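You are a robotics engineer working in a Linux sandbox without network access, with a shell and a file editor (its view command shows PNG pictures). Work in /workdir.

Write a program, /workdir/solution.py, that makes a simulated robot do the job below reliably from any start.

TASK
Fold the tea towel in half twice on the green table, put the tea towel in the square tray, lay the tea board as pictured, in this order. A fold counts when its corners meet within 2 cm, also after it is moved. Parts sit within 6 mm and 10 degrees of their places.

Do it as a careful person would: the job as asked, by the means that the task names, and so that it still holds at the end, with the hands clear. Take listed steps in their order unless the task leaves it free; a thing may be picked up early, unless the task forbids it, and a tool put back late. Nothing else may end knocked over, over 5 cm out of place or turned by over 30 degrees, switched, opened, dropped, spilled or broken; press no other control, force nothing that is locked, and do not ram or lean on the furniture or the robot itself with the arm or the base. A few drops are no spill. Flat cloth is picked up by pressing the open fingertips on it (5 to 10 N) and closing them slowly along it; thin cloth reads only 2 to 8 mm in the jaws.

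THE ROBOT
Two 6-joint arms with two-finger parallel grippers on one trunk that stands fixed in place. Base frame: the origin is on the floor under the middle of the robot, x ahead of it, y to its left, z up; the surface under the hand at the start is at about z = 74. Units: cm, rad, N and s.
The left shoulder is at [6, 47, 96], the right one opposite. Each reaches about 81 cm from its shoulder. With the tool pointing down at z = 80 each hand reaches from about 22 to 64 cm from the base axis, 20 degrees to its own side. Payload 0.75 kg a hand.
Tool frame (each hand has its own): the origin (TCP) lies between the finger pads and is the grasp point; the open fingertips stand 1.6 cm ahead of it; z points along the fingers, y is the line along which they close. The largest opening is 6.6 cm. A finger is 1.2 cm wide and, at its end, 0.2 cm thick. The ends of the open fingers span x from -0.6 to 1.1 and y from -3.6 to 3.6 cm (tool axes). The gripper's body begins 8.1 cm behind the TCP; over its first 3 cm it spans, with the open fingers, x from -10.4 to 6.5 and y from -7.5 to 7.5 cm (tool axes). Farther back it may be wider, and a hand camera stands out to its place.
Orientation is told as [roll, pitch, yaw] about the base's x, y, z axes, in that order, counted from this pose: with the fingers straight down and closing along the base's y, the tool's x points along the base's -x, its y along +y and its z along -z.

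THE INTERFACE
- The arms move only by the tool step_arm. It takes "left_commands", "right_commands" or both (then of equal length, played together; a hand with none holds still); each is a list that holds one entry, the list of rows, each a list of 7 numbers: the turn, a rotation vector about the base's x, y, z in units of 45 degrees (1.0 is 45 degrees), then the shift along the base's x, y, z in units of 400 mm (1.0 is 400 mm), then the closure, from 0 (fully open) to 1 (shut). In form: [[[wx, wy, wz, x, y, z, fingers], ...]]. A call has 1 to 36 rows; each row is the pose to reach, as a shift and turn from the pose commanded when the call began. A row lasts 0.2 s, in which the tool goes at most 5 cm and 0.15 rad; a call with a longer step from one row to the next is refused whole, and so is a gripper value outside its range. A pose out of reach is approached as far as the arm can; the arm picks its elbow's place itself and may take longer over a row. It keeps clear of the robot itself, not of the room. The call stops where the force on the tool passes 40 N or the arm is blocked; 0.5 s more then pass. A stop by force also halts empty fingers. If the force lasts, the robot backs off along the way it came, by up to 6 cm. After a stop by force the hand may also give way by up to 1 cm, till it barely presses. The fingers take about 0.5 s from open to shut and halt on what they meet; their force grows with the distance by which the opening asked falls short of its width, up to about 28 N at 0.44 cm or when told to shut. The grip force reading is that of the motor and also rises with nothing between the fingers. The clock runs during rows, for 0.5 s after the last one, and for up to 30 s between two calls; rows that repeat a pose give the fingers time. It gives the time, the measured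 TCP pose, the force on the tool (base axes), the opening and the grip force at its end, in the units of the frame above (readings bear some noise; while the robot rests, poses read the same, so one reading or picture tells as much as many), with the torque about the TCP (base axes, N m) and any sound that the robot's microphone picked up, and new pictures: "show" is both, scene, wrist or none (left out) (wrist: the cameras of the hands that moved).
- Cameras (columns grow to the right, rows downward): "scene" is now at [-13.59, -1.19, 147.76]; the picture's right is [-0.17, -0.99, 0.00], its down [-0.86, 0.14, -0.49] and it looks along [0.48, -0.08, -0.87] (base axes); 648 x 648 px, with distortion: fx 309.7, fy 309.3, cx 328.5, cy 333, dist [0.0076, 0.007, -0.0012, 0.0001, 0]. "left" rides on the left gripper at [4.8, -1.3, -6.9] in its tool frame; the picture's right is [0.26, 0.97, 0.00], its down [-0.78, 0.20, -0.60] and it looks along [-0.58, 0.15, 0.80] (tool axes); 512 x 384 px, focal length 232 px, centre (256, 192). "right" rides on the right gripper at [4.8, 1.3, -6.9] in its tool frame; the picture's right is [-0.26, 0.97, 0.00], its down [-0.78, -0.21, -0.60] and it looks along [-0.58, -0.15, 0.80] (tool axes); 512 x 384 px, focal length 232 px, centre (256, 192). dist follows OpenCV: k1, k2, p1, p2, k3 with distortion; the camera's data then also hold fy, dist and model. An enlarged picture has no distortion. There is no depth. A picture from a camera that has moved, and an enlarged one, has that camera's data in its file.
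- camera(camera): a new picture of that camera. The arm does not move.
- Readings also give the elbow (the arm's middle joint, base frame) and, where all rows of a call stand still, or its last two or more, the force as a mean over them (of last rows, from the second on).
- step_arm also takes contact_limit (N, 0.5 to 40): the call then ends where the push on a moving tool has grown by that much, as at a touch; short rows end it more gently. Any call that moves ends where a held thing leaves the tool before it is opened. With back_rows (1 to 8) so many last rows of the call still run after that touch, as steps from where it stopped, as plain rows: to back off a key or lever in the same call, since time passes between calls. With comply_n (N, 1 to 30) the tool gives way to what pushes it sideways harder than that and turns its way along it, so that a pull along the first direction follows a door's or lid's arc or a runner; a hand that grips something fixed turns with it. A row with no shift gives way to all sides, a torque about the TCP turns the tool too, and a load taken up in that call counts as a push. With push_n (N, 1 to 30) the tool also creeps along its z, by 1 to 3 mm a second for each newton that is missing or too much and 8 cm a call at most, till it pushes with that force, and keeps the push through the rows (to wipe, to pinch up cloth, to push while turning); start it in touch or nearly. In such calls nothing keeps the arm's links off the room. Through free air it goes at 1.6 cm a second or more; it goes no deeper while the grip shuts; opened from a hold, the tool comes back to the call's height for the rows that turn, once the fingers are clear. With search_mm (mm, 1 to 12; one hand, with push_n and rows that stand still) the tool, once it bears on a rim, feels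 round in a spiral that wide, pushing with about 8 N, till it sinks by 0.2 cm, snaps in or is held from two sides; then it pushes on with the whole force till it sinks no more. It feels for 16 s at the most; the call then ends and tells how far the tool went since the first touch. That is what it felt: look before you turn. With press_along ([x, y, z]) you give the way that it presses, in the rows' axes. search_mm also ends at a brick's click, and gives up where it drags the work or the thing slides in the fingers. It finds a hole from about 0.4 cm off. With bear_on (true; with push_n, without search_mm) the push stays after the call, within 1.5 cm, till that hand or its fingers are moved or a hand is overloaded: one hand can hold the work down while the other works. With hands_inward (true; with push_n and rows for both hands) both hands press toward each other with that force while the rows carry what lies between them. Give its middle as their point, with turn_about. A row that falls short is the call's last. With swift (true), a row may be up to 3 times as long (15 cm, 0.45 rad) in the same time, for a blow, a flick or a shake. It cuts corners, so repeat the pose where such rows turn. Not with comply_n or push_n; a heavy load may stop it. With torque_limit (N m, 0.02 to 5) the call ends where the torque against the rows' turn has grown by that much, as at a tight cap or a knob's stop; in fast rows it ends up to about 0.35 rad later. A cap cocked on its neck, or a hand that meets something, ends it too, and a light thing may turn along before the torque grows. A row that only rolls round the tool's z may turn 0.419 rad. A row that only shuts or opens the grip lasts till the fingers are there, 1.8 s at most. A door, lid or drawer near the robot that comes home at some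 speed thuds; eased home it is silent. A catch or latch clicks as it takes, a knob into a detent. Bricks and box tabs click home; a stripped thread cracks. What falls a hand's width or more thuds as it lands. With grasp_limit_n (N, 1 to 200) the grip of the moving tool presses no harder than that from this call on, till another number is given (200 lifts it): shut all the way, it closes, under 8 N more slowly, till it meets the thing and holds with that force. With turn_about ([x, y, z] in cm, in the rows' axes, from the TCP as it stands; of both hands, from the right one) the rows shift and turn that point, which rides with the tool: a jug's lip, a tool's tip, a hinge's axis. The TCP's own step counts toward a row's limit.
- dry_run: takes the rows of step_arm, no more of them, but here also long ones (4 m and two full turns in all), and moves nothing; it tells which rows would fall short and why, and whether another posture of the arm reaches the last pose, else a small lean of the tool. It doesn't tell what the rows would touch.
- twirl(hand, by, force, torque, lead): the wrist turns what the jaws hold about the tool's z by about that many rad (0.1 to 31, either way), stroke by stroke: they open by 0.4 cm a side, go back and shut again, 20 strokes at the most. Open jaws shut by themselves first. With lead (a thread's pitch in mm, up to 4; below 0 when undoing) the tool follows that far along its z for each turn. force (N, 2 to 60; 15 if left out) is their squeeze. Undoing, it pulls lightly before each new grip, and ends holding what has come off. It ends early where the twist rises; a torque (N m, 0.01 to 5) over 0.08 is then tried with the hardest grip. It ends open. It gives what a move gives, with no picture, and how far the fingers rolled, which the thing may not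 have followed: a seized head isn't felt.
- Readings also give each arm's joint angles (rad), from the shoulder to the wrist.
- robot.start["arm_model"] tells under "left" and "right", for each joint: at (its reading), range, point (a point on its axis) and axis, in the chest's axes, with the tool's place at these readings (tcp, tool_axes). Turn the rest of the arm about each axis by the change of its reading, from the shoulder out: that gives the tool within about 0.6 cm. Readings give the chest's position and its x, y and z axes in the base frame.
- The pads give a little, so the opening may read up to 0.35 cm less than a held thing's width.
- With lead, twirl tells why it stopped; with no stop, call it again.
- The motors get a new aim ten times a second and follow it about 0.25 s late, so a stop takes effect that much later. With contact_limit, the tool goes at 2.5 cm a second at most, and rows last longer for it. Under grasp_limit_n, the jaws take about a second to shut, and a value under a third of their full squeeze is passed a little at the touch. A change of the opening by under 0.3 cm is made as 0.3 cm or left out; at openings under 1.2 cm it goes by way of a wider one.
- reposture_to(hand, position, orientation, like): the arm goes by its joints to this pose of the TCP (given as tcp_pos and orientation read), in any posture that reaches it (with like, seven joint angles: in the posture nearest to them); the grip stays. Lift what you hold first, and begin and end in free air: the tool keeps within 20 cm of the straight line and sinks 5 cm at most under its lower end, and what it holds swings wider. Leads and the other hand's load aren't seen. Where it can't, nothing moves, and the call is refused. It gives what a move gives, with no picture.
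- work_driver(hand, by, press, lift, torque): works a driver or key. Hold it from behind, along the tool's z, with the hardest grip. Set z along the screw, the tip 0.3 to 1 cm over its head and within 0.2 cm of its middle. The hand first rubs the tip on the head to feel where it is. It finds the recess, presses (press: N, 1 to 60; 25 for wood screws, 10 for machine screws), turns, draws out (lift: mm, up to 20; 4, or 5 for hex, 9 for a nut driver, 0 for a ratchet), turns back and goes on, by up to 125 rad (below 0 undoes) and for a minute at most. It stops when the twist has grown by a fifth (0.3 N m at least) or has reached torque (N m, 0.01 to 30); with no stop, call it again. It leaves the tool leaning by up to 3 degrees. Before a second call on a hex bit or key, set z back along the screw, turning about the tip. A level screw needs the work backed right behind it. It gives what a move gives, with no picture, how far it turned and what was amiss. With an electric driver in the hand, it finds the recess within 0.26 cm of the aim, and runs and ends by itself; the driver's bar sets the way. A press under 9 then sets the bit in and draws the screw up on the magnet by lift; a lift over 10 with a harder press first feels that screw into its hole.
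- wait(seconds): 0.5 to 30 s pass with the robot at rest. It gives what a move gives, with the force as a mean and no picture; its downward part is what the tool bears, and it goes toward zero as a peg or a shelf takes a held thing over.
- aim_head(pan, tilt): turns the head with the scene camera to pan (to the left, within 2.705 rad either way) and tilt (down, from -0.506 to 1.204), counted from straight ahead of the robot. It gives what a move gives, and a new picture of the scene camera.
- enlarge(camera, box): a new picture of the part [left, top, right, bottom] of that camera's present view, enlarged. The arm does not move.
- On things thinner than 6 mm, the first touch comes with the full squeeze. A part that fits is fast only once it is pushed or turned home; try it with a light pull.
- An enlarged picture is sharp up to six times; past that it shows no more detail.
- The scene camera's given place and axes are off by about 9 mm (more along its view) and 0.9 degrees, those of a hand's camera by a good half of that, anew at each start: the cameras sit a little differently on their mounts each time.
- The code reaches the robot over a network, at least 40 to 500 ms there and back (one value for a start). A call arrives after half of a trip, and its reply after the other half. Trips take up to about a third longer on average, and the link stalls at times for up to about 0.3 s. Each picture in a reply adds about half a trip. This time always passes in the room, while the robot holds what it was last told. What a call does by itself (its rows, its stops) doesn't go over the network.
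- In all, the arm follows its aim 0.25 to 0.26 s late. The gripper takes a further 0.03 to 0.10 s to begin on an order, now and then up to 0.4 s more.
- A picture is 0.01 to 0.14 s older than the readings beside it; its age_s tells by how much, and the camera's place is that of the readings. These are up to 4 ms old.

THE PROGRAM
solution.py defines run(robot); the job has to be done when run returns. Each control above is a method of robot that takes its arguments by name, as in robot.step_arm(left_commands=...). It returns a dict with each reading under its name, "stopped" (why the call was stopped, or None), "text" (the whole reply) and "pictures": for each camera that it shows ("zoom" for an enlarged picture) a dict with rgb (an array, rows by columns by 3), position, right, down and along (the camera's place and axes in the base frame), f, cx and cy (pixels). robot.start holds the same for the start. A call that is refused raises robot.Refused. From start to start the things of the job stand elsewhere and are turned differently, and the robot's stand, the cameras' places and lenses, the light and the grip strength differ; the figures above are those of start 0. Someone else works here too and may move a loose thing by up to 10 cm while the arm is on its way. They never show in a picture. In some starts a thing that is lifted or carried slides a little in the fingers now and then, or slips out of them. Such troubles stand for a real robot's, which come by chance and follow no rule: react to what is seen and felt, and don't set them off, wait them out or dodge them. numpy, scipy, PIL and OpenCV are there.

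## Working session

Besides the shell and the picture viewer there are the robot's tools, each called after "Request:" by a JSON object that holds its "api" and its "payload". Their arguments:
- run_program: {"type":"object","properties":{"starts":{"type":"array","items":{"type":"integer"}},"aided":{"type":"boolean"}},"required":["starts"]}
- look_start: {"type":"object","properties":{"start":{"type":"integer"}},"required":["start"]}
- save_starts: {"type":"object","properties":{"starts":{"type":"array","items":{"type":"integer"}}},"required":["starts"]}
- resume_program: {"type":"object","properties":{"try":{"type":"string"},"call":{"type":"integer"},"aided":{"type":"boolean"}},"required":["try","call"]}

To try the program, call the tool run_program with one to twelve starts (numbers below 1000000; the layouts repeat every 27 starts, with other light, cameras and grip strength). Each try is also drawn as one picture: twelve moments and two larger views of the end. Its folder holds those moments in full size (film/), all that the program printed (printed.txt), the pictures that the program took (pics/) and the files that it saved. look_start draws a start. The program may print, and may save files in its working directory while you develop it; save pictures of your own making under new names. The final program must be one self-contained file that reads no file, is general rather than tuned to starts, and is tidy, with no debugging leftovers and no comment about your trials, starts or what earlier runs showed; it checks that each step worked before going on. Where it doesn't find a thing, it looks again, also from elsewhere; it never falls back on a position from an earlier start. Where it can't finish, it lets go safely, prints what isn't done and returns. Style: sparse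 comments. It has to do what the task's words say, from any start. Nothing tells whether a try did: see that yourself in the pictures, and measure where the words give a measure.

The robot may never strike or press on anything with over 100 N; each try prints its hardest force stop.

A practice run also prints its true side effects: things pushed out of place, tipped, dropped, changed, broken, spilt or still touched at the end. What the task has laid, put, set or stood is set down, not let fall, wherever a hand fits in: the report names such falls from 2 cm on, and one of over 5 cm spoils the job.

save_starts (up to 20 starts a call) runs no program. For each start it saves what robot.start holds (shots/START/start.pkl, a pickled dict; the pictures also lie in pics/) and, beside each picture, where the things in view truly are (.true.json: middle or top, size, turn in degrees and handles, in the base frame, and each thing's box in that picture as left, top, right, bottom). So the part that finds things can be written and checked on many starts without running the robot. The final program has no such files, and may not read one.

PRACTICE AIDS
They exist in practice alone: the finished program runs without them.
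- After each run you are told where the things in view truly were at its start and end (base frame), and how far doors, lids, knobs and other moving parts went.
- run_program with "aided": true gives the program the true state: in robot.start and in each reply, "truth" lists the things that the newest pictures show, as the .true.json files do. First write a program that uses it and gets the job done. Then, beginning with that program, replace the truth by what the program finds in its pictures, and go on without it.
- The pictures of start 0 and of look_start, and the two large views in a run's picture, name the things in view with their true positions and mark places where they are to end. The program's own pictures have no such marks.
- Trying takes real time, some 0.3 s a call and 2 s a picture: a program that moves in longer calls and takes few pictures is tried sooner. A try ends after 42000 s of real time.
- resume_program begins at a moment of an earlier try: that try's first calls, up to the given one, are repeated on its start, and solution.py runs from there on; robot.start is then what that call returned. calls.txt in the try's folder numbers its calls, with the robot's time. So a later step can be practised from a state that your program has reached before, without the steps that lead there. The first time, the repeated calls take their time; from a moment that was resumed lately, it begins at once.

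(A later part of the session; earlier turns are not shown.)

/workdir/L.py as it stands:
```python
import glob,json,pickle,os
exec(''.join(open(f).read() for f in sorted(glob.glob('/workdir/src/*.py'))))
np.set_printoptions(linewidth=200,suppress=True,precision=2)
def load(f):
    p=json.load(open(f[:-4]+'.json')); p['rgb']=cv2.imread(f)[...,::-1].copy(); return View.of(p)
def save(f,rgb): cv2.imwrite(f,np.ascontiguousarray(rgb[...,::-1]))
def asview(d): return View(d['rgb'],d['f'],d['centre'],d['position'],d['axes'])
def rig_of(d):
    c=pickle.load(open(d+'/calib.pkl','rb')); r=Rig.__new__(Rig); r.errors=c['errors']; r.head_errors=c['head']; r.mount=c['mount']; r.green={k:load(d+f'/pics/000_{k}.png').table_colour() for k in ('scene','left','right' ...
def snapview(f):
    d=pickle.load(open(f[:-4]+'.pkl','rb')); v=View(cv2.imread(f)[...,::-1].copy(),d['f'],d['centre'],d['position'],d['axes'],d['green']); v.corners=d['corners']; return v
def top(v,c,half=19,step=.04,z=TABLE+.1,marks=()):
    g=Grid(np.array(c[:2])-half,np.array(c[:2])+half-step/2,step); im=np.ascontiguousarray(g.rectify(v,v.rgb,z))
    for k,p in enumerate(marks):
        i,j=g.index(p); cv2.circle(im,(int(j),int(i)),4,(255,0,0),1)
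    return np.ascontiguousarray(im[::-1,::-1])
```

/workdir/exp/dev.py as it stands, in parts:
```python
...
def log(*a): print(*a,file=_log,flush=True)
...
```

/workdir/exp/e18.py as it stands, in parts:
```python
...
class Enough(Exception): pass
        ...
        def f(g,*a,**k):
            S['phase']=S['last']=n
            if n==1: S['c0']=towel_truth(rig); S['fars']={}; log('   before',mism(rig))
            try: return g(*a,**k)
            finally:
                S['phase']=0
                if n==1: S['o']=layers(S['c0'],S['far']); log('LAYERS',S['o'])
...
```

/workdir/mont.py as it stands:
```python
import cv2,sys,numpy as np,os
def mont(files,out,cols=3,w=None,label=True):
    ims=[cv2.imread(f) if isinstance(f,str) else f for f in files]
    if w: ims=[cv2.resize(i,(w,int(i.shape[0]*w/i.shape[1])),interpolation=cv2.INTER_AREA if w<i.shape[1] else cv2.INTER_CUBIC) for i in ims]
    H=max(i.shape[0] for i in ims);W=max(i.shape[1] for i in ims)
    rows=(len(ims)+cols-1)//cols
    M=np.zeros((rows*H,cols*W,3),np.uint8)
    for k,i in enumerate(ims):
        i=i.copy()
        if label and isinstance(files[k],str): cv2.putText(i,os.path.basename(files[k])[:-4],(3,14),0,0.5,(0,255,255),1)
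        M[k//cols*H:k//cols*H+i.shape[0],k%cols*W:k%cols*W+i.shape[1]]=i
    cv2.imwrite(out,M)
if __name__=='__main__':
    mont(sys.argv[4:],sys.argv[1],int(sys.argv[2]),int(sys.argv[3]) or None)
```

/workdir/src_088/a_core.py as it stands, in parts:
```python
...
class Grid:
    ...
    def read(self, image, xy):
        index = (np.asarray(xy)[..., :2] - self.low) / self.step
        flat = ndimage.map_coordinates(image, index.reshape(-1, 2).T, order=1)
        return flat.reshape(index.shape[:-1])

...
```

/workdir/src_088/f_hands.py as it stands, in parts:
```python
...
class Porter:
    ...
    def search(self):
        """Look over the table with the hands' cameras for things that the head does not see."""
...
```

```bash
cd /workdir && cat spv.py && cat exp/t3.py && cat exp/e18.py && cat exp/w2.py && cat var.txt
```

```text
# spv.py RUN start[:from[:to]]... : every survey picture with what was done next
from L import *
import sys,re
from mont import mont
run=sys.argv[1]; ims=[]; W=int(os.environ.get('W',195)); H=float(os.environ.get('H',23)); C=int(os.environ.get('C',8))
for a in sys.argv[2:]:
    s,lo,hi=(a.split(':')+['0','9999'])[:3] if a.count(':')!=1 else a.split(':')+['9999']
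    d=f'runs/{run}_start{s}'; L=open(d+'/log.txt').read().split('\n')
    snaps=[(i,int(l[1:].split()[0])) for i,l in enumerate(L) if re.match(r'#\d+ t=\S+ rt=\d+ SNAP \[',l)]
    for (i,n),(j,_) in zip(snaps,snaps[1:]+[(len(L),0)]):
        if not int(lo)<=n<=int(hi): continue
        T='\n'.join(L[i:j]); acts=[]
        for key,tag in ((' fetch  -> True','fetch'),(' unpinch ','two'),(' spread_by_one','one'),(' retrieve ','retr'),(' put_down','PUT'),('pinch False','MISS'),(' swivel .*True','swiv'),(' comb .*True','comb'),(' rub .*True','rub'),(' smooth .*True','sm'),(' fold_once','F1'),(' take_end','F2'),(' to_tray','tray')):
            if re.search(key,T): acts.append(tag)
        if 'slide' in T and not acts: acts.append('slide')
        if 'sm' in acts: acts[acts.index('sm')]='sm'+''.join(re.findall(r"\('(l|r)",T.split('slide')[1].split('\n')[0]))
        f=d+'/s%03d.png'%n; v=snapview(f); c=pickle.load(open(f[:-4]+'.pkl','rb'))['middle']
        im=cv2.resize(top(v,c,H,H/W,marks=v.corners),(W,W),interpolation=cv2.INTER_AREA); cv2.putText(im,f'{s}:{n} %.0f,%.0f'%tuple(c[:2]),(3,13),0,.42,(255,255,0),1); cv2.putText(im,' '.join(acts),(3,W-5),0,.45,(255,255,0),1); ims.append(im[...,::-1].copy())
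    if os.environ.get('ROW'):
        while len(ims)%C: ims.append(0*ims[0])
mont(ims,'pics/a.png',C)
def fingers(rig,h):
    p,a=rig.pose(h); o=rig.opening(h)/2
    return np.round([p+a@(PAD+[0,s*o,0])-[0,0,TABLE] for s in (1,-1)],2).tolist()
def watch_folder(detail=False):
    trace(Folder,'fetch','unpinch','spread_by_one','stretch','trail','put_down','fold_once','fold_again','to_tray','lies_flat')
    def wrapm(name,after,before=None):
        f=getattr(Folder,name)
        def g(self,*a,**k):
            if before: before(self,*a)
            r=f(self,*a,**k); after(self,r,*a); return r
        setattr(Folder,name,g)
    def after_pinch(self,r,grips,*a):
        log(f'#{self.rig.robot.n} t={self.rig.robot.t} pinch',r,[(h,g.xy,round(np.degrees(g.yaw)),round(np.degrees(g.pitch)),'tip-aim',self.tips(h)-at(g.xy,TABLE),self.rig.opening(h)) for h,g in grips.items()])
    wrapm('pinch',after_pinch)
    def after_plan(self,r,cloth,*a): log('   plan',round(float(next(cloth.pairs())[0]),1),r and r[1:])
    wrapm('plan_spreading',after_plan)
    if detail:
        def mid(self): 
            hs=[h for h in HANDS if self.tips(h)[2]<TABLE+25] or HANDS; return np.mean([self.tips(h) for h in hs],0)
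        def sn(self,tag): m=mid(self); snap(self.rig,m[:2],tag,13,max(TABLE,m[2]-6))
        def after_follow(self,r,steps):
            log('      follow',r,[(h,self.tips(h)-[0,0,TABLE],'err',self.rig.position(h)-p[0]) for h,p in steps[-1].items()])
            if len(steps)>1: sn(self,'f')
        wrapm('follow',after_follow)
        wrapm('press',lambda self,r,grips,*a:log('      pressed',[(h,self.tips(h)-at(g.xy,TABLE)) for h,g in grips.items()]))
    def look(self,points,margin=3.0,floor=TABLE):
        rig=self.rig; view=rig.look("scene",at(points,floor),margin); t=rig.robot.truth.get('tea towel',{})
        n=f's{rig.robot.n:03d}'; cv2.imwrite(n+'.png',view.rgb[...,::-1]); tr=towel_truth(rig) if t else None
        pickle.dump(dict(f=view.f,centre=view.centre,position=view.position,axes=view.axes,green=view.green,corners=tr,floor=floor,ground=np.packbits(self.scene.ground),middle=(np.min(points,0)+np.max(points,0))/2,others=np.packbits(grown(self.scene.pixels_of_things(view),3))),open(n+'.pkl','wb'))
        log(f'#{rig.robot.n} t={rig.robot.t} rt={time.time()-_t0:.0f} SNAP',None if tr is None else np.round(tr-[0,0,TABLE],1).tolist(),'top',t.get('top_z'))
        return Cloth(view,(np.min(points,0)+np.max(points,0))/2,floor,grown(self.scene.pixels_of_things(view),3),self.scene.ground)
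    Folder.look=look
def flaws(cl,w,l):
    try: log('   flaws',cl.flaws(w,l),'corners',cl.corners.tolist() and np.round(cl.corners,1).tolist())
    except Trouble as e: log('   flaws',e)
def mism(rig):
    c=towel_truth(rig); return np.round(np.sort(cdist(c,c)[np.triu_indices(4,1)]),1).tolist()
def resume(robot,path,detail=True):
    d=pickle.load(open(path,'rb')); robot,rig,scene=load_state(robot,path); watch_folder(detail)
    F=Folder.__new__(Folder); F.rig,F.scene,F.porter=rig,scene,Porter(rig,scene); F.__dict__.update(d['folder']); F.map_room()
    return robot,rig,scene,F
import os
def rel(rig,out=AHEAD,order=None):
    c=towel_truth(rig); d=c[:,:2]-c[:,:2].mean(0); o=dict(zip('TABU',order))
    return ' '.join(f'{n}({d[o[n]]@out:.1f},{d[o[n]]@left_of(out):.1f},z{c[o[n],2]-TABLE:.1f})' for n in 'ATUB')+' top %.1f'%(rig.robot.truth['tea towel']['top_z']-TABLE)
def layers(c0,far):
    d=c0[:,:2]-c0[:,:2].mean(0); s=1 if far=='right' else -1
    return [int(np.argmax(d@(s*np.array(w)))) for w in ([1,1],[-1,1],[-1,-1],[1,-1])]
def strip_rel(rig,o):
    c=towel_truth(rig); return f'T-A {np.round(c[o[0]]-c[o[1]],1)[:2]} U-B {np.round(c[o[3]]-c[o[2]],1)[:2]}'
def absl(rig,o):
    c=towel_truth(rig)[o]-[0,0,TABLE]; return ' '.join(f'{n}({p[0]:.1f},{p[1]:.1f},z{p[2]:.1f})' for n,p in zip('ATUB',c[[1,0,3,2]]))
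def say2(*a): print(*a); log('>>>',*a)
class Enough(Exception): pass
CAP=[1e9,1e9]
def start_number(): return int(os.getcwd().split('start')[-1].split('/')[0].split('_')[0]) if 'start' in os.getcwd() else 0
def instrument(robot,rig,scene,F,limit=1e9,cycles=9,shots=True):
    prep=F.prepare; S=dict(k=0,phase=0,last=0,cycle=0,spin=0.)
    def prepare():
        if robot.t>CAP[S['cycle']>1]: raise Enough()
        cl=prep(); S['k']+=1; save_state(rig,scene,f"st{robot.n+1:03d}",folder={k:getattr(F,k) for k in ('place','strip','square','headroom')},o=S.get('o'))
        log('   area %.2f'%(cl.area/TOWEL**2))
        return cl
    F.prepare=prepare
    def hook(name,f):
        g=getattr(F,name); setattr(F,name,lambda *a,**k:f(g,*a,**k))
    def carrying(g,grip,c): r=g(grip,c); S['spin']=r[1][1]; log('   carrying %.1f'%r[0],round(grip.pitch,2),round(grip.yaw,2),np.array(r[1][1:])); return r
    hook('plan_carrying',carrying)
    def turnplan(g,c):
        r=g(c)
        if S['phase']==2: log('   turning %.1f'%r[0],np.round(c,1).tolist(),r[1] and [(h[0],round(p.gather.pitch,2),round(p.entry.pitch,2),round(p.end.pitch,2),round(p.entry.yaw,2),round(p.end.yaw,2),np.abs(p.steps-TURN).max(0).round(2).tolist()) for h,p in r[1].items()])
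        return r
    hook('plan_turning',turnplan)
    def halving(g,c,far): r=g(c,far); S.setdefault('fars',{})[far]=r[0]; S['far']=min(S['fars'],key=S['fars'].get); log('   halving',far,r[0],r[2]); return r
    hook('plan_halving',halving)
    def slide(g,gr,s): log('   slide',[(h,x.xy,round(x.pitch,2),np.atleast_2d(s[h])[-1]) for h,x in gr.items()]); return g(gr,s)
    hook('slide',slide)
    def passes(g,*a):
        if robot.t>limit: raise Enough()
        return g(*a)
    hook('plan_spreading',passes)
    def spread(g):
        S['cycle']+=1
        if S['cycle']>cycles: raise Enough()
        k=S['k']; r=g(); say2('flat after',S['k']-k-1,'t',robot.t); return r
    hook('spread',spread)
    def shot(tag,wrists=''):
        if not shots: return
        hands=HANDS if S['phase']==2 else ['left']; tag=tag if S['phase']==2 else 't'+tag
        tp=[rig.position(h)+TIP*rig.axes(h)[:,2] for h in hands]; m=np.mean(tp,0); snap(rig,m[:2],tag,15,max(TABLE,m[2]-6))
        log('   @',tag,'jaws',*[rig.opening(h) for h in hands],'tips',*[np.round(p-[0,0,TABLE],1) for p in tp],absl(rig,S['o']))
        for h in hands:
            if h[0] in wrists: p=F.tips(h); snap(rig,p[:2],tag+h[0].upper(),6.5,p[2]+1.0,h)
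    def phase(n):
        def f(g,*a,**k):
            S['phase']=S['last']=n
            if n==1: S['c0']=towel_truth(rig); S['fars']={}; log('   before',mism(rig))
            try: return g(*a,**k)
            finally:
                S['phase']=0
                if n==1: S['o']=layers(S['c0'],S['far']); log('LAYERS',S['o'])
        return f
    hook('fold_once',phase(1)); hook('fold_again',phase(2)); hook('to_tray',phase(3))
    def stage(g,cl,len_):
        r=g(cl,len_); o=S['o']
        try: fl=cl.flaws(TOWEL/2,TOWEL/2); fl=f'{np.round(fl[0],1)} {fl[1]:.1f} {fl[2]:.1f} ev {cl.evenness():.2f} corners {np.round(cl.corners,1).tolist()}'
        except Trouble: fl='-'
        log('   @ stage',r,absl(rig,o),fl); m=mism(rig)
        say2(('','fold1','fold2','tray')[S['last']],'stage',r,*((m[1],strip_rel(rig,o)) if m[2]>20 else (m[-1],rel(rig,heading(S['spin']) if S['last']==3 else AHEAD,o))))
        if r and r==S.get('force'): S['force']=None; say2('FORCED redo'); return 0
        return r
    hook('stage',stage)
    def clamp(g,*a):
        r=g(*a); say2('jaws',[rig.opening(h) for h in a[0]]) if not r else log('   jaws',[rig.opening(h) for h in a[0]]); shot('took','l'); return r
    hook('clamp',clamp)
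    def enter(g,*a): r=g(*a); shot('in','lr'); return r
    hook('enter',enter)
    def follow(g,steps,**k):
        r=g(steps,**k)
        if S['phase']==2 and k.get('rows')==3: shot('rise','lr')
        if S['phase']==2 and k.get('rows')==4 or S['phase']==3 and k.get('speed')==1.8: shot('land')
        return r
    hook('follow',follow)
    def pressed(g,grips,push):
        r=g(grips,push)
        if S['phase']>=2: log('      press',*[np.round(F.tips(h)-at(x.xy,x.floor),2) for h,x in grips.items()])
        if S['phase']==3 and 'left' in grips and shots: p=F.tips('left'); snap(rig,p[:2],'toutL',6.5,p[2]+1.0,'left')
        return r
    hook('press',pressed)
    def taking(g,c): r=g(c); S['phase']==3 and log('   taking %.1f'%r[0],np.round(c,1).tolist()); return r
    hook('plan_taking',taking)
    global turning
    turn0=turning
    def turning(hand,grip,start,corners,steps):
        r=turn0(hand,grip,start,corners,steps)
        if S['phase']==2 and rig.closure['left']==1: log('   @ aim',hand,np.round(corners,2).tolist(),'start',start,'grip',grip.xy,'end',np.round(r[-1][0]+TIP*r[-1][1][:,2],2))
        return r
    return S
def keep(rig,v,tag,**kw):
    cv2.imwrite(f'w{rig.robot.n:04d}_{tag}.jpg',v.rgb[...,::-1],[cv2.IMWRITE_JPEG_QUALITY,95]); pickle.dump(dict(f=v.f,centre=v.centre,position=v.position,axes=v.axes,green=v.green,**kw),open(f'w{rig.robot.n:04d}_{tag}.pkl','wb'))
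def watch_board():
    trace(Porter,'take','carry','set_aside','search','judge','recheck','make_way')
    for name in ('set_down','travel'):
        def w(f,name=name):
            def g(self,*a):
                r=f(self,*a)
                if not r: log('   FAILED',name)
                return r
            return g
        setattr(Porter,name,w(getattr(Porter,name)))
    lk=Rig.look
    def look(self,*a,**k): self.robot.view=lk(self,*a,**k); return self.robot.view
    Rig.look=look
    for name in ('observe','in_hand'):
        def w(f,name=name):
            def g(self,hand,a,*b):
                r=f(self,hand,a,*b); kind=a if b else a.kind; exp=b[0] if b else a.foot; got=r[0] if b else (r.foot if r else None)
                t=true_of(self.rig,self.scene,kind,exp); keep(self.rig,self.rig.robot.view,name,kind=kind.name,exp=exp,true=t)
                log(f'   #{self.rig.robot.n} {name} {kind.name} exp',exp,'seen-exp',None if got is None else got-exp,'true-exp',t and t[0]-exp,'tilt',t and t[1],'lev %.1f'%np.degrees(norm(turn_vector(r[1]))) if b else '' if not r else f'{np.degrees(r.tilt):.1f} proof {r.proof:.2f}','open',self.rig.opening(hand))
                return r
            return g
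        setattr(Porter,name,w(getattr(Porter,name)))
    fb=Scene.follow_board
    def follow_board(self,view):
        b=self.board; fb(self,view); t=self.rig.robot.truth.get('bamboo tea board')
        if b is not self.board: log('   BOARD moved',self.board-b,'true-mine',t and np.array(t['centre'][:2])-self.rig.robot.gauge-self.board[:2])
    Scene.follow_board=follow_board
def board_only(robot):
    robot,rig,scene=begin(robot); watch_board(); P=Porter(rig,scene)
    try: P.lay_board()
    except Trouble as e: say2('trouble',e); give_up(rig)
    except Exception: log(traceback.format_exc()); print('crash'); give_up(rig)
    final_report(rig,scene); say2('t',robot.t)
def whole(robot,limit,cycles,shots=True,force=None,board_until=1e9):
    robot,rig,scene=begin(robot); watch_folder(); watch_board(); trace(Folder,'smooth','comb','swivel','retrieve','rub','iron','shift','take_end'); trace(Porter,'pull')
    P=Porter(rig,scene); F=Folder(rig,scene,P); log('zone',F.place,F.strip,F.square); instrument(robot,rig,scene,F,limit,cycles,shots)['force']=force
    for step in (F.fold_and_stow,P.lay_board):
        if step==P.lay_board and robot.t>board_until: return
        try: step()
        except Enough: say2('enough'); rig.park()
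        except Trouble as e: say2('trouble',e); give_up(rig)
        except Exception: log(traceback.format_exc()); print('crash'); give_up(rig)
    final_report(rig,scene)
MOM={76:('083',167),74:('083',198),55:('083',183),71:('083',250),61:('083',240)}
def run(robot):
    s=start_number(); r,st=MOM[s]; V={}; exec(open('/workdir/var.txt').read(),globals()); path=f'/workdir/runs/{r}_start{s}/st{st}.pkl'
    robot,rig,scene,F=resume(robot,path,False); trace(Folder,'shift','take_end')
    S=instrument(robot,rig,scene,F); S['o']=pickle.load(open(path,'rb'))['folder'].get('o') or pickle.load(open(path,'rb')).get('o')
    log('wall',time.strftime('%X'))
    cl=F.prepare(); n=0
    for k in range(STEPS):
        st=F.stage(cl,1.3)
        if st in (0,3): break
        n+=1; (F.fold_again if st==1 else F.to_tray)(cl,n); cl=F.prepare()
    else: F.stage(cl,1.3)
    log('wall',time.strftime('%X'))
STEPS=3
```

```bash
cd /workdir && cat src/a_core.py | sed -n 200,462p
```

```text
    def placed(self, position, axes, green=None):
        return View(self.rgb, self.f, self.centre, position, axes, green)

    def table_colour(self):
        colours = Grid(*WORK_AREA, 0.5).rectify(self, self.rgb, TABLE).reshape(-1, 3).astype(np.float32)
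        red, green, blue = colours.T
        return np.median(colours[(2 * green > 1.06 * (red + blue)) & (green > 0.95 * red) & (green > 40)], 0) + 2

    @cached_property
    def levels(self):
        """Log colours, with the green table at zero."""
        return np.log((cv2.GaussianBlur(self.rgb.astype(np.float32), (0, 0), 1.0) + 2) / self.green)

    @cached_property
    def tones(self):
        light = self.levels[..., 1]
        red, blue = self.levels[..., 0] - light, self.levels[..., 2] - light
        grey = (red > 0.06) & (red < 0.3) & (blue > -0.08) & (blue < 0.3)
        clay = (red > 0.4) & (red + blue > 0.33)
        cloth = (red + blue > 0.12) & (red < 0.26) & (blue > 0.0)
        masks = {"green": np.hypot(red, blue) < 0.085, "clay": clay, "dark clay": clay & (light < -1.45),
                 "wood": (blue < -0.25) & (np.abs(red + blue) < 0.2), "white": grey & (light > -0.45),
                 "steel": grey | ((light < -1.2) & (red < 0.4) & (blue > -0.1)), "cloth": cloth,
                 "blue": cloth & (blue > 0.125), "navy": cloth & (blue > 0.33), "lit": light > -0.4,
                 "seen": self.rgb.max(-1) > 0}
        return {name: mask.astype(np.float32) for name, mask in masks.items()}

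    def project(self, points):
        local = (points - self.position) @ self.axes
        return self.centre + self.f * local[..., :2] / np.maximum(local[..., 2:], 0.1)

    def ray(self, pixels):
        return at((np.asarray(pixels) - self.centre) / self.f, 1.0) @ self.axes.T

    def on_plane(self, pixels, z):
        rays = self.ray(pixels)
        return self.position + rays * ((z - self.position[2]) / np.minimum(rays[..., 2:], -1e-3))

    def pixels_per_cm(self, points):
        return self.f / np.maximum((points - self.position) @ self.axes[:, 2], 0.1)

    def inside(self, pixels, margin=1):
        return np.all((pixels >= margin) & (pixels < np.array(self.rgb.shape[1::-1]) - 1 - margin), -1)


def sample(image, pixels):
    pixels = np.asarray(pixels, np.float32)
    return cv2.remap(image, pixels[..., 0], pixels[..., 1], cv2.INTER_LINEAR)


def disc(radius):
    size = 2 * int(round(radius)) + 1
    return cv2.getStructuringElement(cv2.MORPH_ELLIPSE, (size, size))


def grown(mask, radius):
    return cv2.dilate(np.uint8(mask), disc(radius)) > 0


def shrunk(mask, radius):
    return cv2.erode(np.uint8(mask), disc(radius)) > 0


class Grid:
    """A patch of a level plane as an array: rows along x, columns along y."""

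    def __init__(self, low, high, step):
        self.low, self.step = np.asarray(low, float), step
        axes = [np.arange(a, b, step) for a, b in zip(low, high)]
        self.xy = np.stack(np.meshgrid(*axes, indexing="ij"), -1)
        self.shape = self.xy.shape[:2]

    def rectify(self, view, image, z):
        return sample(image, view.project(at(self.xy, z)))

    def read(self, image, xy):
        index = (np.asarray(xy)[..., :2] - self.low) / self.step
        flat = ndimage.map_coordinates(image, index.reshape(-1, 2).T, order=1)
        return flat.reshape(index.shape[:-1])

    def index(self, xy):
        index = np.round((np.asarray(xy)[..., :2] - self.low) / self.step).astype(int)
        return tuple(np.moveaxis(np.clip(index, 0, np.array(self.shape) - 1), -1, 0))

    def distance_to(self, mask):
        return cv2.distanceTransform(np.uint8(~mask), cv2.DIST_L2, cv2.DIST_MASK_PRECISE).clip(0, 1e3) * self.step

    def outline(self, mask):
        return self.low + self.step * cv2.convexHull(np.argwhere(mask).astype(np.int32))[:, 0]

    def peak(self, image):
        return self.xy[np.unravel_index(np.argmax(image), self.shape)]

    def ring_mean(self, image, inner, outer):
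        n = int(outer / self.step) + 1
        radius = np.hypot(*np.mgrid[-n:n + 1, -n:n + 1]) * self.step
        kernel = ((radius >= inner) & (radius <= outer)).astype(np.float32)
        return cv2.filter2D(image.astype(np.float32), -1, kernel / kernel.sum(), borderType=cv2.BORDER_CONSTANT)


# ---------------------------------------------------------------- the robot

class Rig:
    """The robot in true coordinates: readings and commands pass through the calibration."""

    def __init__(self, robot):
        self.robot, self.reading = robot, robot.start
        self.errors = {hand: ARM_USUAL for hand in HANDS}
        self.head_errors = np.zeros(6)
        self.closure = {hand: 0.0 for hand in HANDS}
        self.aim = {hand: self.joints(hand) - sag(self.joints(hand)) for hand in HANDS}
        self.lens = {name: View.of(picture) for name, picture in robot.start["pictures"].items()}
        self.green = {name: view.table_colour() for name, view in self.lens.items()}
        self.mount = {}
        for hand in HANDS:
            position, axes = self.read_pose(hand)
            self.mount[hand] = (axes.T @ (self.lens[hand].position - position), axes.T @ self.lens[hand].axes)

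    def read_pose(self, hand):
        axes = Rotation.from_euler("xyz", self.reading[hand + "_orientation"]).as_matrix() @ FINGERS_DOWN
        return np.array(self.reading[hand + "_tcp_pos"]), axes

    def pose(self, hand):
        return true_pose(hand, *self.read_pose(hand), self.errors[hand])

    def position(self, hand):
        return self.pose(hand)[0]

    def axes(self, hand):
        return self.pose(hand)[1]

    def opening(self, hand):
        return self.reading[hand + "_opening"]

    def true_camera(self, camera, view, errors=None):
        """Where a camera really is, given the place that came with its picture."""
        if camera == "scene":
            errors = self.head_errors if errors is None else errors
            return view.position + errors[3:], turn(errors[:3]) @ view.axes
        errors = self.errors[camera] if errors is None else errors
        offset, turned = self.mount[camera]
        axes = view.axes @ turned.T
        position, axes = true_pose(camera, view.position - axes @ offset, axes, errors)
        return position + axes @ (offset + errors[9:12]), axes @ turned @ turn(errors[6:9])

    def calibrated(self, camera, view):
        return view.placed(*self.true_camera(camera, view), self.green[camera])

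    def camera_now(self, camera):
        lens = self.lens[camera]
        if camera != "scene":
            position, axes = self.read_pose(camera)
            lens = lens.placed(position + axes @ self.mount[camera][0], axes @ self.mount[camera][1])
        return self.calibrated(camera, lens)

    def aim_head(self, pan, tilt):
        self.reading = self.robot.aim_head(pan=pan, tilt=tilt)
        self.lens["scene"] = View.of(self.reading["pictures"]["scene"])

    def raw_look(self, camera, points, margin=0.0):
        """A picture enlarged on some points, with a margin in cm round them."""
        lens = self.camera_now(camera)
        size = np.array(lens.rgb.shape[1::-1])
        points = np.reshape(points, (-1, 3))
        pixels, pad = lens.project(points), margin * lens.pixels_per_cm(points)[:, None]
        low, high = (pixels - pad).min(0), (pixels + pad).max(0)
        box = size * np.clip(np.max((high - low) / size), 1 / 6, 1)
        if box[0] > 0.9 * size[0] and camera != "scene":
            return View.of(self.robot.camera(camera=camera)["pictures"][camera])
        corner = np.clip((low + high - box) / 2, 0, size - box)
        reply = self.robot.enlarge(camera=camera, box=[int(v) for v in (*corner, *(corner + box))])
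        return View.of(reply["pictures"]["zoom"])

    def look(self, camera, points, margin=0.0):
        return self.calibrated(camera, self.raw_look(camera, points, margin))

    def raw_panorama(self):
        """The whole work area as one sharp picture of the scene camera."""
        tiles = [self.raw_look("scene", at([[21, y + 19], [21, y - 19], [96, y]], TABLE), 2) for y in (-44, -6, 32)]
        f = max(tile.f for tile in tiles)
        lows = [-tile.centre * f / tile.f for tile in tiles]
        highs = [low + np.array(tile.rgb.shape[1::-1]) * f / tile.f for low, tile in zip(lows, tiles)]
        origin = np.min(lows, 0)
        size = tuple((np.max(highs, 0) - origin).astype(int).tolist())
        canvas = np.zeros((size[1], size[0], 3), np.uint8)
        for tile, low in zip(tiles, lows):
            affine = np.c_[np.eye(2) * f / tile.f, low - origin]
            covered = cv2.warpAffine(np.full(tile.rgb.shape[:2], 255, np.uint8), affine, size) == 255
            canvas[covered] = cv2.warpAffine(tile.rgb, affine, size)[covered]
        return View(canvas, f, -origin, tiles[0].position, tiles[0].axes)

    def joints(self, hand):
        return inverse(hand, *self.read_pose(hand))

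    def play(self, tracks, **options):
        """Run rows of true (position, axes, closure) for one or both hands; tells why it stopped."""
        before = {hand: self.joints(hand) for hand in tracks}
        aims, ends = {}, {}
        for hand, rows in tracks.items():
            q = before[hand]
            slack = np.clip(q - sag(q) - self.aim[hand], -friction(q), friction(q))
            aims[hand] = [(*forward(hand, q - slack - sag(q)), self.closure[hand])]
            for position, axes, closure in rows:
                last, q = q, inverse(hand, *nominal_pose(hand, position, axes, self.errors[hand]))
                slack = np.clip(slack - 8 * wrap(q - last), -friction(q), friction(q))
                aims[hand].append((*forward(hand, q - slack - sag(q)), closure))
            ends[hand] = q, slack
        stopped = self.send(within_limits(aims), options)
        for hand in tracks:
            q, (end, slack) = self.joints(hand), ends[hand]
            slid = (np.abs(q - before[hand]) > 0.004) & (np.abs(slack) >= friction(end)) | ("push_n" in options)
            self.aim[hand] = q - sag(q) - np.clip(slack + ~slid * (q - end), -friction(q), friction(q))
        return stopped

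    def send(self, aims, options):
        for first in range(0, len(next(iter(aims.values()))) - 1, 36):
            commands = {}
            for hand, rows in aims.items():
                (position, axes, _), *rows = rows[first:first + 37]
                commands[hand + "_commands"] = [[
                    [*(turn_vector(a @ axes.T) / (np.pi / 4)).tolist(), *((p - position) / 40).tolist(),
                     float(np.clip(closure, 0, 1))] for p, a, closure in rows]]
                self.closure[hand] = rows[-1][2]
            self.reading = self.robot.step_arm(**commands, **options)
            if self.reading["stopped"]:
                return self.reading["stopped"]
        return None

    def move(self, goals, speed=4.2, spin=0.125, rows=1, **options):
        """Go through waypoints (position, axes, opening) in straight lines; None keeps a value."""
        state = {}
        for hand in goals:
            position, axes = self.pose(hand)
            state[hand] = np.r_[position, lean_and_yaw(hand, position, axes), self.closure[hand]]
        tracks = {hand: [] for hand in goals}
        for waypoints in zip(*goals.values()):
            ends = {}
            for hand, (position, axes, opening) in zip(goals, waypoints):
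                end = ends[hand] = state[hand].copy()
                if position is not None:
                    end[:3] = position
                if axes is not None:
                    end[3:6] = lean_and_yaw(hand, end[:3], axes)
                if opening is not None:
                    end[6] = 1 - opening / JAW
            count = int(np.ceil(max(rows, *(max(norm((ends[h] - state[h])[:3]) / speed,
                                                norm((ends[h] - state[h])[3:6]) / spin) for h in goals))))
            for hand in goals:
                for s in np.linspace(state[hand], ends[hand], count + 1)[1:]:
                    tracks[hand].append((s[:3], turn([s[3], s[4], 0]) @ tool(s[5]), s[6]))
            state = ends
        return self.play(tracks, **options)

    def go(self, hand, position=None, axes=None, opening=None, **options):
        return self.move({hand: [(position, axes, opening)]}, **options)

    def park(self, hands=HANDS):
        goals = {}
        for hand in hands:
            position = self.position(hand)
            raised = at(position, max(position[2], 92))
            goals[hand] = [(raised, None, None), (PARK[hand], tool(bearing(hand, PARK[hand])), JAW)]
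        self.move(goals)
```

```bash
cd /workdir && python spv.py 088 114 119 && grep -h ">>>" runs/088_start114/log.txt runs/088_start119/log.txt
```

```text
>>> enough
>>> flat after 14 t 665.8
>>> enough
```

View /workdir/pics/a.png

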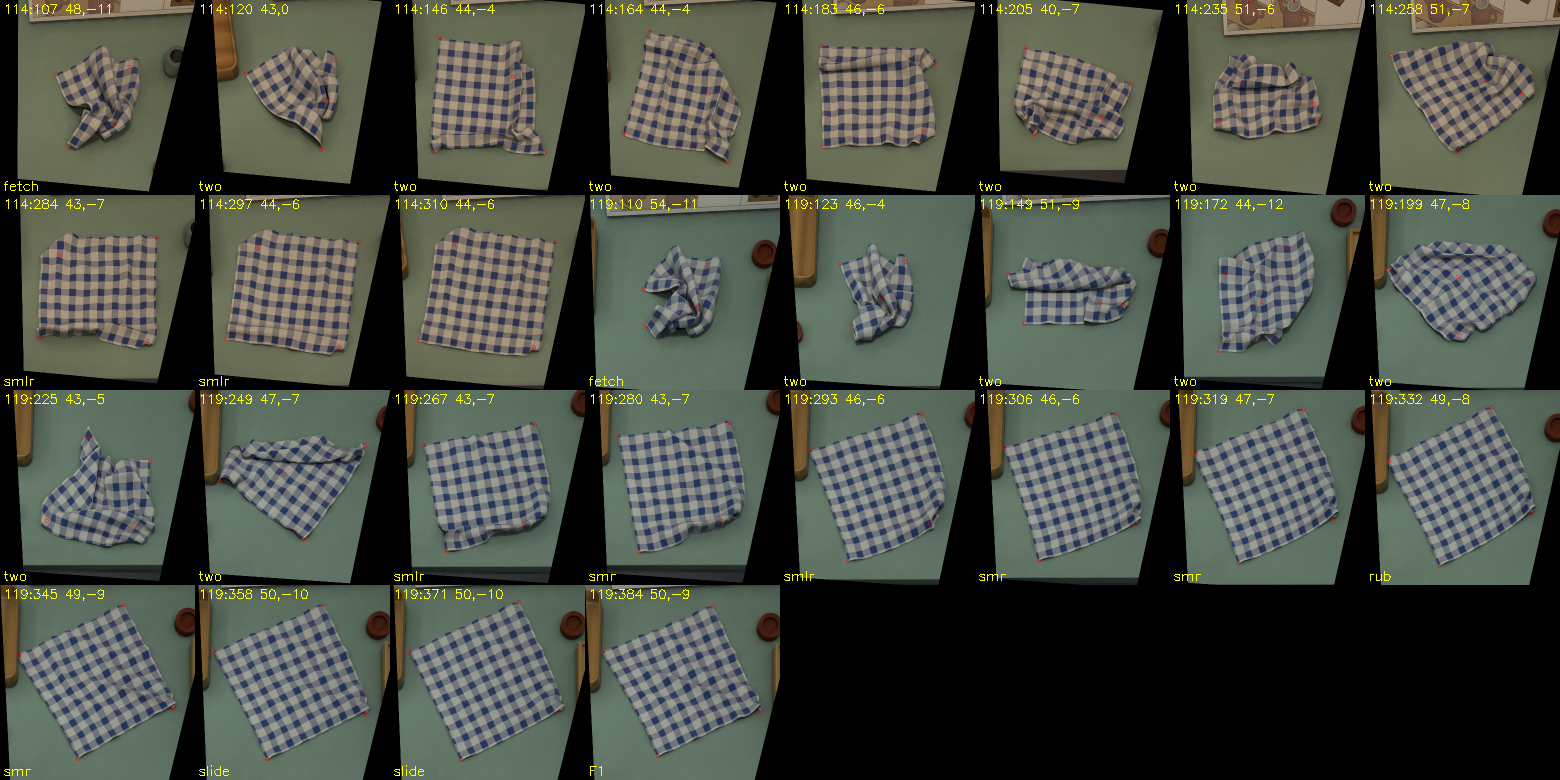

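```bash
cd /workdir && cat > d28.py <<'E'
import re,glob,sys
rows=[]
for d in sorted(glob.glob('runs/0[78][0-9]_start*')):
    try: L=open(d+'/log.txt').read().split('\n')
    except: continue
    for i,l in enumerate(L):
        m=re.match(r'>>> (fold2|tray) stage (\d) (\S+) (.*)',l)
        if m and float(m[3])<4.5 and 'T-A' not in m[4]:
            p=L[i-1]; f=re.search(r'\) (\[.*?\]) (\S+) (\S+) ev (\S+)',p)
            rows.append((m[1],float(m[3]),m[2],d[5:],f and f.groups(),m[4]))
for r in sorted(rows): print(*r[:4],*(r[4] or ()),r[5] if r[1]>1.65 else '')
E
python d28.py
```

```text
fold2 0.9 2 088_start112 [ 0.1  0.1  0.1 -0.1] 0.3 0.5 0.80 
fold2 1.0 2 078_start40 [ 0.1 -0.3  0.1 -0.1] 0.5 0.4 0.27 
fold2 1.0 2 080_start82 [ 0.4  0.  -0.2 -0. ] 0.3 0.5 0.43 
fold2 1.1 2 083_start54 [-0.2  0.5  0.6  0. ] 0.5 0.7 0.60 
fold2 1.1 2 088_start108 [-0.1  0.2  0.5 -0. ] 0.3 0.5 0.80 
fold2 1.1 2 088_start116 [-0.1 -0.1  0.2 -0.1] 0.3 0.5 0.80 
fold2 1.2 2 088_start111 [0.1 0.  0.9 0.1] 0.7 0.9 0.80 
fold2 1.2 2 088_start118 [-0.  -1.2  0.2 -0.9] 0.4 0.5 0.69 
fold2 1.3 2 080_start81 [ 0.3 -0.   0.6  0.1] 0.6 0.9 0.43 
fold2 1.3 2 080_start84 [ 0.3 -1.8  0.8 -0.3] 0.3 0.4 0.13 
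fold2 1.3 2 080_start99 [ 0.7  0.2  0.7 -0.4] 0.8 0.8 0.30 
fold2 1.3 2 083_start54 [-0.  -0.   0.3 -0.2] 1.1 0.3 0.56 
fold2 1.4 2 080_start107 [ 0.3 -1.7  0.   0.6] 0.4 0.6 0.05 
fold2 1.5 2 088_start110 [ 0.2 -0.1  0.4  0. ] 0.4 0.5 0.77 
fold2 1.6 2 080_start100 [0.2 0.  1.2 0.1] 0.9 1.2 0.50 
fold2 1.6 2 080_start106 [ 0.4 -0.2  0.7 -0.4] 0.3 0.5 0.47 
fold2 1.6 2 080_start86 [ 0.4  0.4  0.8 -0.7] 0.6 0.8 0.06 
fold2 1.7 2 086_start76 [ 0.7 -1.5  0.4 -0.4] 0.5 0.7 0.24 A(0.3,-1.1,z0.6) T(-0.1,0.5,z0.4) U(0.3,0.4,z0.2) B(-0.4,0.1,z0.1) top 3.0
fold2 1.7 2 087_start55 [ 0.5 -0.2  0.6 -0.2] 0.5 0.7 0.25 A(-0.2,-0.9,z0.6) T(-0.4,0.1,z0.5) U(0.5,0.6,z0.2) B(0.0,0.2,z0.1) top 2.1
fold2 1.8 2 088_start117 [ 0.  -0.1  0.5 -0.1] 0.4 0.5 0.78 A(-0.6,-0.2,z1.4) T(-0.4,0.3,z0.4) U(0.5,0.0,z0.2) B(0.6,-0.2,z0.1) top 1.7
fold2 1.9 0 083_start59 [ 0.1 -0.1  1.5 -0.4] 1.3 1.7 0.45 A(-0.5,-0.8,z0.7) T(0.1,-0.8,z0.5) U(0.3,0.8,z0.2) B(-0.1,0.8,z0.1) top 2.3
fold2 1.9 0 083_start74 [ 0.2 -1.3  1.5 -1. ] 1.1 1.1 0.20 A(-0.5,0.3,z1.3) T(0.1,0.9,z0.4) U(-0.1,-0.2,z0.1) B(0.5,-1.0,z0.3) top 3.9
fold2 1.9 2 083_start61 [ 0.   0.2  1.  -0.3] 0.6 0.9 0.43 A(-0.6,0.5,z0.9) T(-0.5,0.5,z0.5) U(0.5,-0.3,z0.2) B(0.8,-0.5,z0.1) top 1.9
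fold2 2.0 0 083_start73 [-0.3 -0.5  1.5 -0.8] 1.0 1.3 -0.02 A(-0.8,1.0,z1.0) T(0.3,-0.3,z0.4) U(0.0,-0.4,z0.3) B(0.5,-0.3,z0.1) top 2.5
fold2 2.8 2 083_start71 [ 0.2 -1.1  0.4 -1.8] 1.0 0.5 0.16 A(-0.4,-0.8,z2.5) T(0.0,0.0,z1.9) U(0.0,0.5,z0.2) B(0.4,0.3,z0.1) top 2.5
fold2 3.8 2 080_start101 [ 0.5  0.8  1.5 -1.4] 0.7 0.8 0.19 A(-0.6,-2.2,z1.5) T(0.7,0.4,z0.9) U(-0.1,1.4,z0.4) B(0.2,0.4,z0.5) top 2.9
fold2 4.3 2 078_start42 [ 0.5  1.2 -0.7 -1.8] 1.0 1.5 0.08 A(-2.1,-0.3,z1.9) T(-0.2,-1.9,z1.1) U(1.5,1.1,z0.1) B(1.0,1.1,z0.1) top 4.8
tray 0.7 3 078_start40 [-0.1 -0.2  0.   0.3] 0.6 0.8 0.37 
tray 0.7 3 080_start82 [ 0.6  0.3  0.3 -0.4] 0.5 0.8 0.38 
tray 0.8 3 083_start54 [ 0.1  0.5 -0.  -0.9] 1.0 0.6 0.52 
tray 1.0 2 080_start82 [ 0.3 -0.2 -0.1  0.3] 0.3 0.5 0.61 
tray 1.2 0 080_start84 [-0.2  1.2 -0.7 -0.5] 1.6 1.4 -0.38 
tray 1.2 2 087_start55 [ 0.2  0.1 -0.5 -0.4] 0.9 0.8 0.28 
tray 1.4 2 080_start86 [ 0.2 -0.1  0.8  0.1] 0.6 0.7 0.52 
tray 1.4 2 080_start99 [ 0.7 -0.   0.5  0.1] 0.7 0.8 0.62 
tray 1.4 3 080_start106 [ 1.4 -0.3  1.  -0.5] 0.7 0.9 0.33 
tray 1.4 3 080_start86 [ 0.3 -0.1 -0.  -0.3] 0.3 0.5 0.31 
tray 1.4 3 088_start108 [0.2 0.1 0.5 0. ] 0.7 1.1 0.75 
tray 1.4 3 088_start117 [ 0.1  0.4  0.4 -0.7] 0.7 1.0 0.73 
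tray 1.5 3 088_start116 [ 0.7  0.2  1.  -0.4] 0.5 0.7 0.74 
tray 1.6 0 088_start111 [ 0.1  0.4 -1.  -1.1] 1.8 1.2 0.60 
tray 1.6 0 088_start112 [ 1.1 -0.1  1.5 -0.2] 0.6 1.0 0.78 
tray 1.7 3 088_start110 [ 0.5  0.  -0.1  0.5] 0.5 0.7 0.72 A(0.1,0.0,z2.1) T(0.6,0.0,z1.5) U(-0.1,-0.1,z0.6) B(-0.6,0.0,z0.6) top 3.1
tray 1.9 0 083_start54 [0.  3.  0.  1.8] 1.2 1.0 0.12 A(-0.5,0.8,z1.0) T(-0.4,0.6,z0.6) U(0.8,-0.5,z0.7) B(0.2,-0.8,z0.6) top 5.2
tray 1.9 3 088_start118 [ 0.5 -1.3  0.4 -0.9] 0.3 0.4 0.72 A(0.6,0.0,z1.4) T(0.1,0.1,z0.9) U(0.3,0.2,z0.6) B(-1.1,-0.3,z0.6) top 3.2
tray 2.0 0 080_start107 [ 0.3  0.  -0.5 -0.4] 0.9 1.3 -0.03 A(0.1,-0.4,z2.2) T(0.4,-0.4,z2.2) U(-0.0,0.4,z1.0) B(-0.5,0.4,z0.6) top 2.8
tray 2.3 3 080_start100 [-0.3  0.2 -0.3 -0.4] 1.2 1.3 0.16 A(0.3,-0.7,z2.4) T(0.3,-0.4,z1.3) U(-0.3,0.7,z0.7) B(-0.3,0.4,z0.6) top 3.2
tray 2.5 0 083_start71 [ 0.3 -0.5  1.2 -1.7] 1.7 0.6 0.32 A(0.6,-0.6,z2.7) T(0.4,0.4,z1.5) U(-0.6,0.2,z0.7) B(-0.4,0.0,z0.6) top 3.8
tray 2.9 0 080_start101 [-0.2  0.9 -2.   2. ] 1.5 2.3 0.21 A(-1.0,-0.5,z2.5) T(1.2,-0.1,z0.6) U(-0.5,0.8,z0.1) B(0.3,-0.2,z0.4) top 4.1
tray 3.5 0 080_start81 [ 0.9  1.1 -0.4  0.3] 1.9 3.0 -0.02 A(0.7,0.7,z1.4) T(0.7,0.7,z0.9) U(-0.4,0.8,z0.1) B(-0.9,-2.3,z0.6) top 5.0
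```

```bash
cd /workdir && cat stv.py && grep -h ">>>" runs/088_start1{08,10,11,12,16,17,18}/log.txt && python stv.py 088 108 110 111 112 116 117 118
```

```text
# stv.py RUN start[:k,k] ... : the look judged at the k-th stage call
from d26 import *
run=sys.argv[1]; ims=[]; W=int(os.environ.get('W',380)); H=float(os.environ.get('H',17))
for a in sys.argv[2:]:
    s,ks=(a.split(':')+[''])[:2]; d=f'runs/{run}_start{s}'; L=open(d+'/log.txt').read().split('\n')
    snaps=[(i,int(l[1:].split()[0])) for i,l in enumerate(L) if re.match(r'#\d+ t=\S+ rt=\d+ SNAP \[',l)]
    st=[i for i,l in enumerate(L) if l.startswith('   @ stage')]
    for k in (map(int,ks.split(',')) if ks else range(len(st))):
        n=[n for i,n in snaps if i<st[k]][-1]; v,cl=cloth_of(d+'/s%03d.png'%n); h=H if cl.area>300 else H*.72
        im=top(v,cl.middle,h,2*h/W,z=pickle.load(open(d+'/s%03d.pkl'%n,'rb'))['floor']+.1,marks=v.corners); im=cv2.resize(np.uint8(255*(im/255)**.7),(W,W))
        try: cv2.polylines(im,[np.int32((cl.middle+h-cl.corners)[:,::-1]*W/2/h)],True,(255,255,0),1)
        except Trouble: pass
        cv2.putText(im,f'{s}:{k} #{n} st{L[st[k]].split()[2]} %.0f,%.0f'%tuple(cl.middle),(3,13),0,.5,(255,255,0),1); ims.append(im[...,::-1].copy())
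mont(ims,'pics/a.png',int(os.environ.get('C',4)))
>>> flat after 4 t 319.0
>>> fold1 stage 1 0.7 T-A [0.4 0.6] U-B [-0.1 -0.4]
>>> fold2 stage 2 1.1 A(-0.3,0.1,z0.9) T(-0.1,0.3,z0.8) U(0.3,-0.5,z0.2) B(0.0,0.0,z0.1) top 1.6
>>> tray stage 3 1.4 A(-0.0,0.6,z1.2) T(0.2,0.4,z1.1) U(0.5,-0.6,z0.6) B(-0.7,-0.4,z0.6) top 2.7
>>> flat after 4 t 267.0
>>> fold1 stage 1 0.6 T-A [0.3 0.4] U-B [-0.3  0.2]
>>> fold2 stage 2 1.5 A(-0.1,-0.3,z1.4) T(0.1,-0.2,z0.9) U(0.0,0.2,z0.3) B(-0.1,0.3,z0.1) top 1.8
>>> tray stage 3 1.7 A(0.1,0.0,z2.1) T(0.6,0.0,z1.5) U(-0.1,-0.1,z0.6) B(-0.6,0.0,z0.6) top 3.1
>>> flat after 3 t 257.8
>>> fold1 stage 1 0.7 T-A [-0.1  0.7] U-B [0.  0.5]
>>> fold2 stage 2 1.2 A(-0.4,0.4,z0.8) T(-0.1,0.5,z0.4) U(0.5,-0.3,z0.3) B(0.0,-0.5,z0.1) top 1.6
>>> tray stage 0 1.6 A(-0.0,0.7,z0.9) T(0.2,0.5,z0.6) U(0.4,-0.4,z0.6) B(-0.5,-0.7,z0.6) top 3.5
>>> enough
>>> flat after 4 t 272.9
>>> fold1 stage 1 0.9 T-A [0.  0.7] U-B [-0.3 -0.8]
>>> fold2 stage 1 0.8 T-A [0.  0.6] U-B [-0.2 -0.8]
>>> fold2 stage 2 0.9 A(-0.1,-0.1,z1.0) T(0.1,0.1,z0.5) U(0.0,-0.1,z0.3) B(-0.1,0.2,z0.1) top 1.6
>>> tray stage 0 1.6 A(0.4,0.0,z1.8) T(0.4,0.0,z1.0) U(-0.3,-0.1,z0.7) B(-0.6,0.0,z0.6) top 3.2
>>> enough
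>>> flat after 4 t 330.5
>>> fold1 stage 1 0.7 T-A [0.1 0.7] U-B [-0.5 -0.5]
>>> fold2 stage 2 1.1 A(-0.2,-0.0,z1.0) T(-0.4,0.2,z0.9) U(0.2,-0.3,z0.3) B(0.4,0.2,z0.1) top 1.7
>>> tray stage 3 1.5 A(0.0,0.2,z2.0) T(0.1,0.2,z1.6) U(0.3,-0.3,z0.8) B(-0.4,-0.1,z0.6) top 3.3
>>> flat after 4 t 277.2
>>> fold1 stage 1 1.2 T-A [-0.4  1.1] U-B [-0.2  0.4]
>>> fold2 stage 2 1.8 A(-0.6,-0.2,z1.4) T(-0.4,0.3,z0.4) U(0.5,0.0,z0.2) B(0.6,-0.2,z0.1) top 1.7
>>> tray stage 3 1.4 A(-0.2,0.1,z1.8) T(-0.3,0.6,z0.7) U(0.2,-0.3,z0.7) B(0.3,-0.4,z0.6) top 2.4
>>> flat after 4 t 297.5
>>> fold1 stage 1 0.7 T-A [0.5 0.5] U-B [ 0.3 -0.1]
>>> jaws [0.9]
>>> fold2 stage 1 0.6 T-A [0.4 0.4] U-B [ 0.5 -0.3]
>>> fold2 stage 2 1.2 A(0.2,-0.4,z0.6) T(-0.2,0.0,z0.5) U(0.4,0.0,z0.3) B(-0.5,0.4,z0.1) top 2.8
>>> tray stage 3 1.9 A(0.6,0.0,z1.4) T(0.1,0.1,z0.9) U(0.3,0.2,z0.6) B(-1.1,-0.3,z0.6) top 3.2
```

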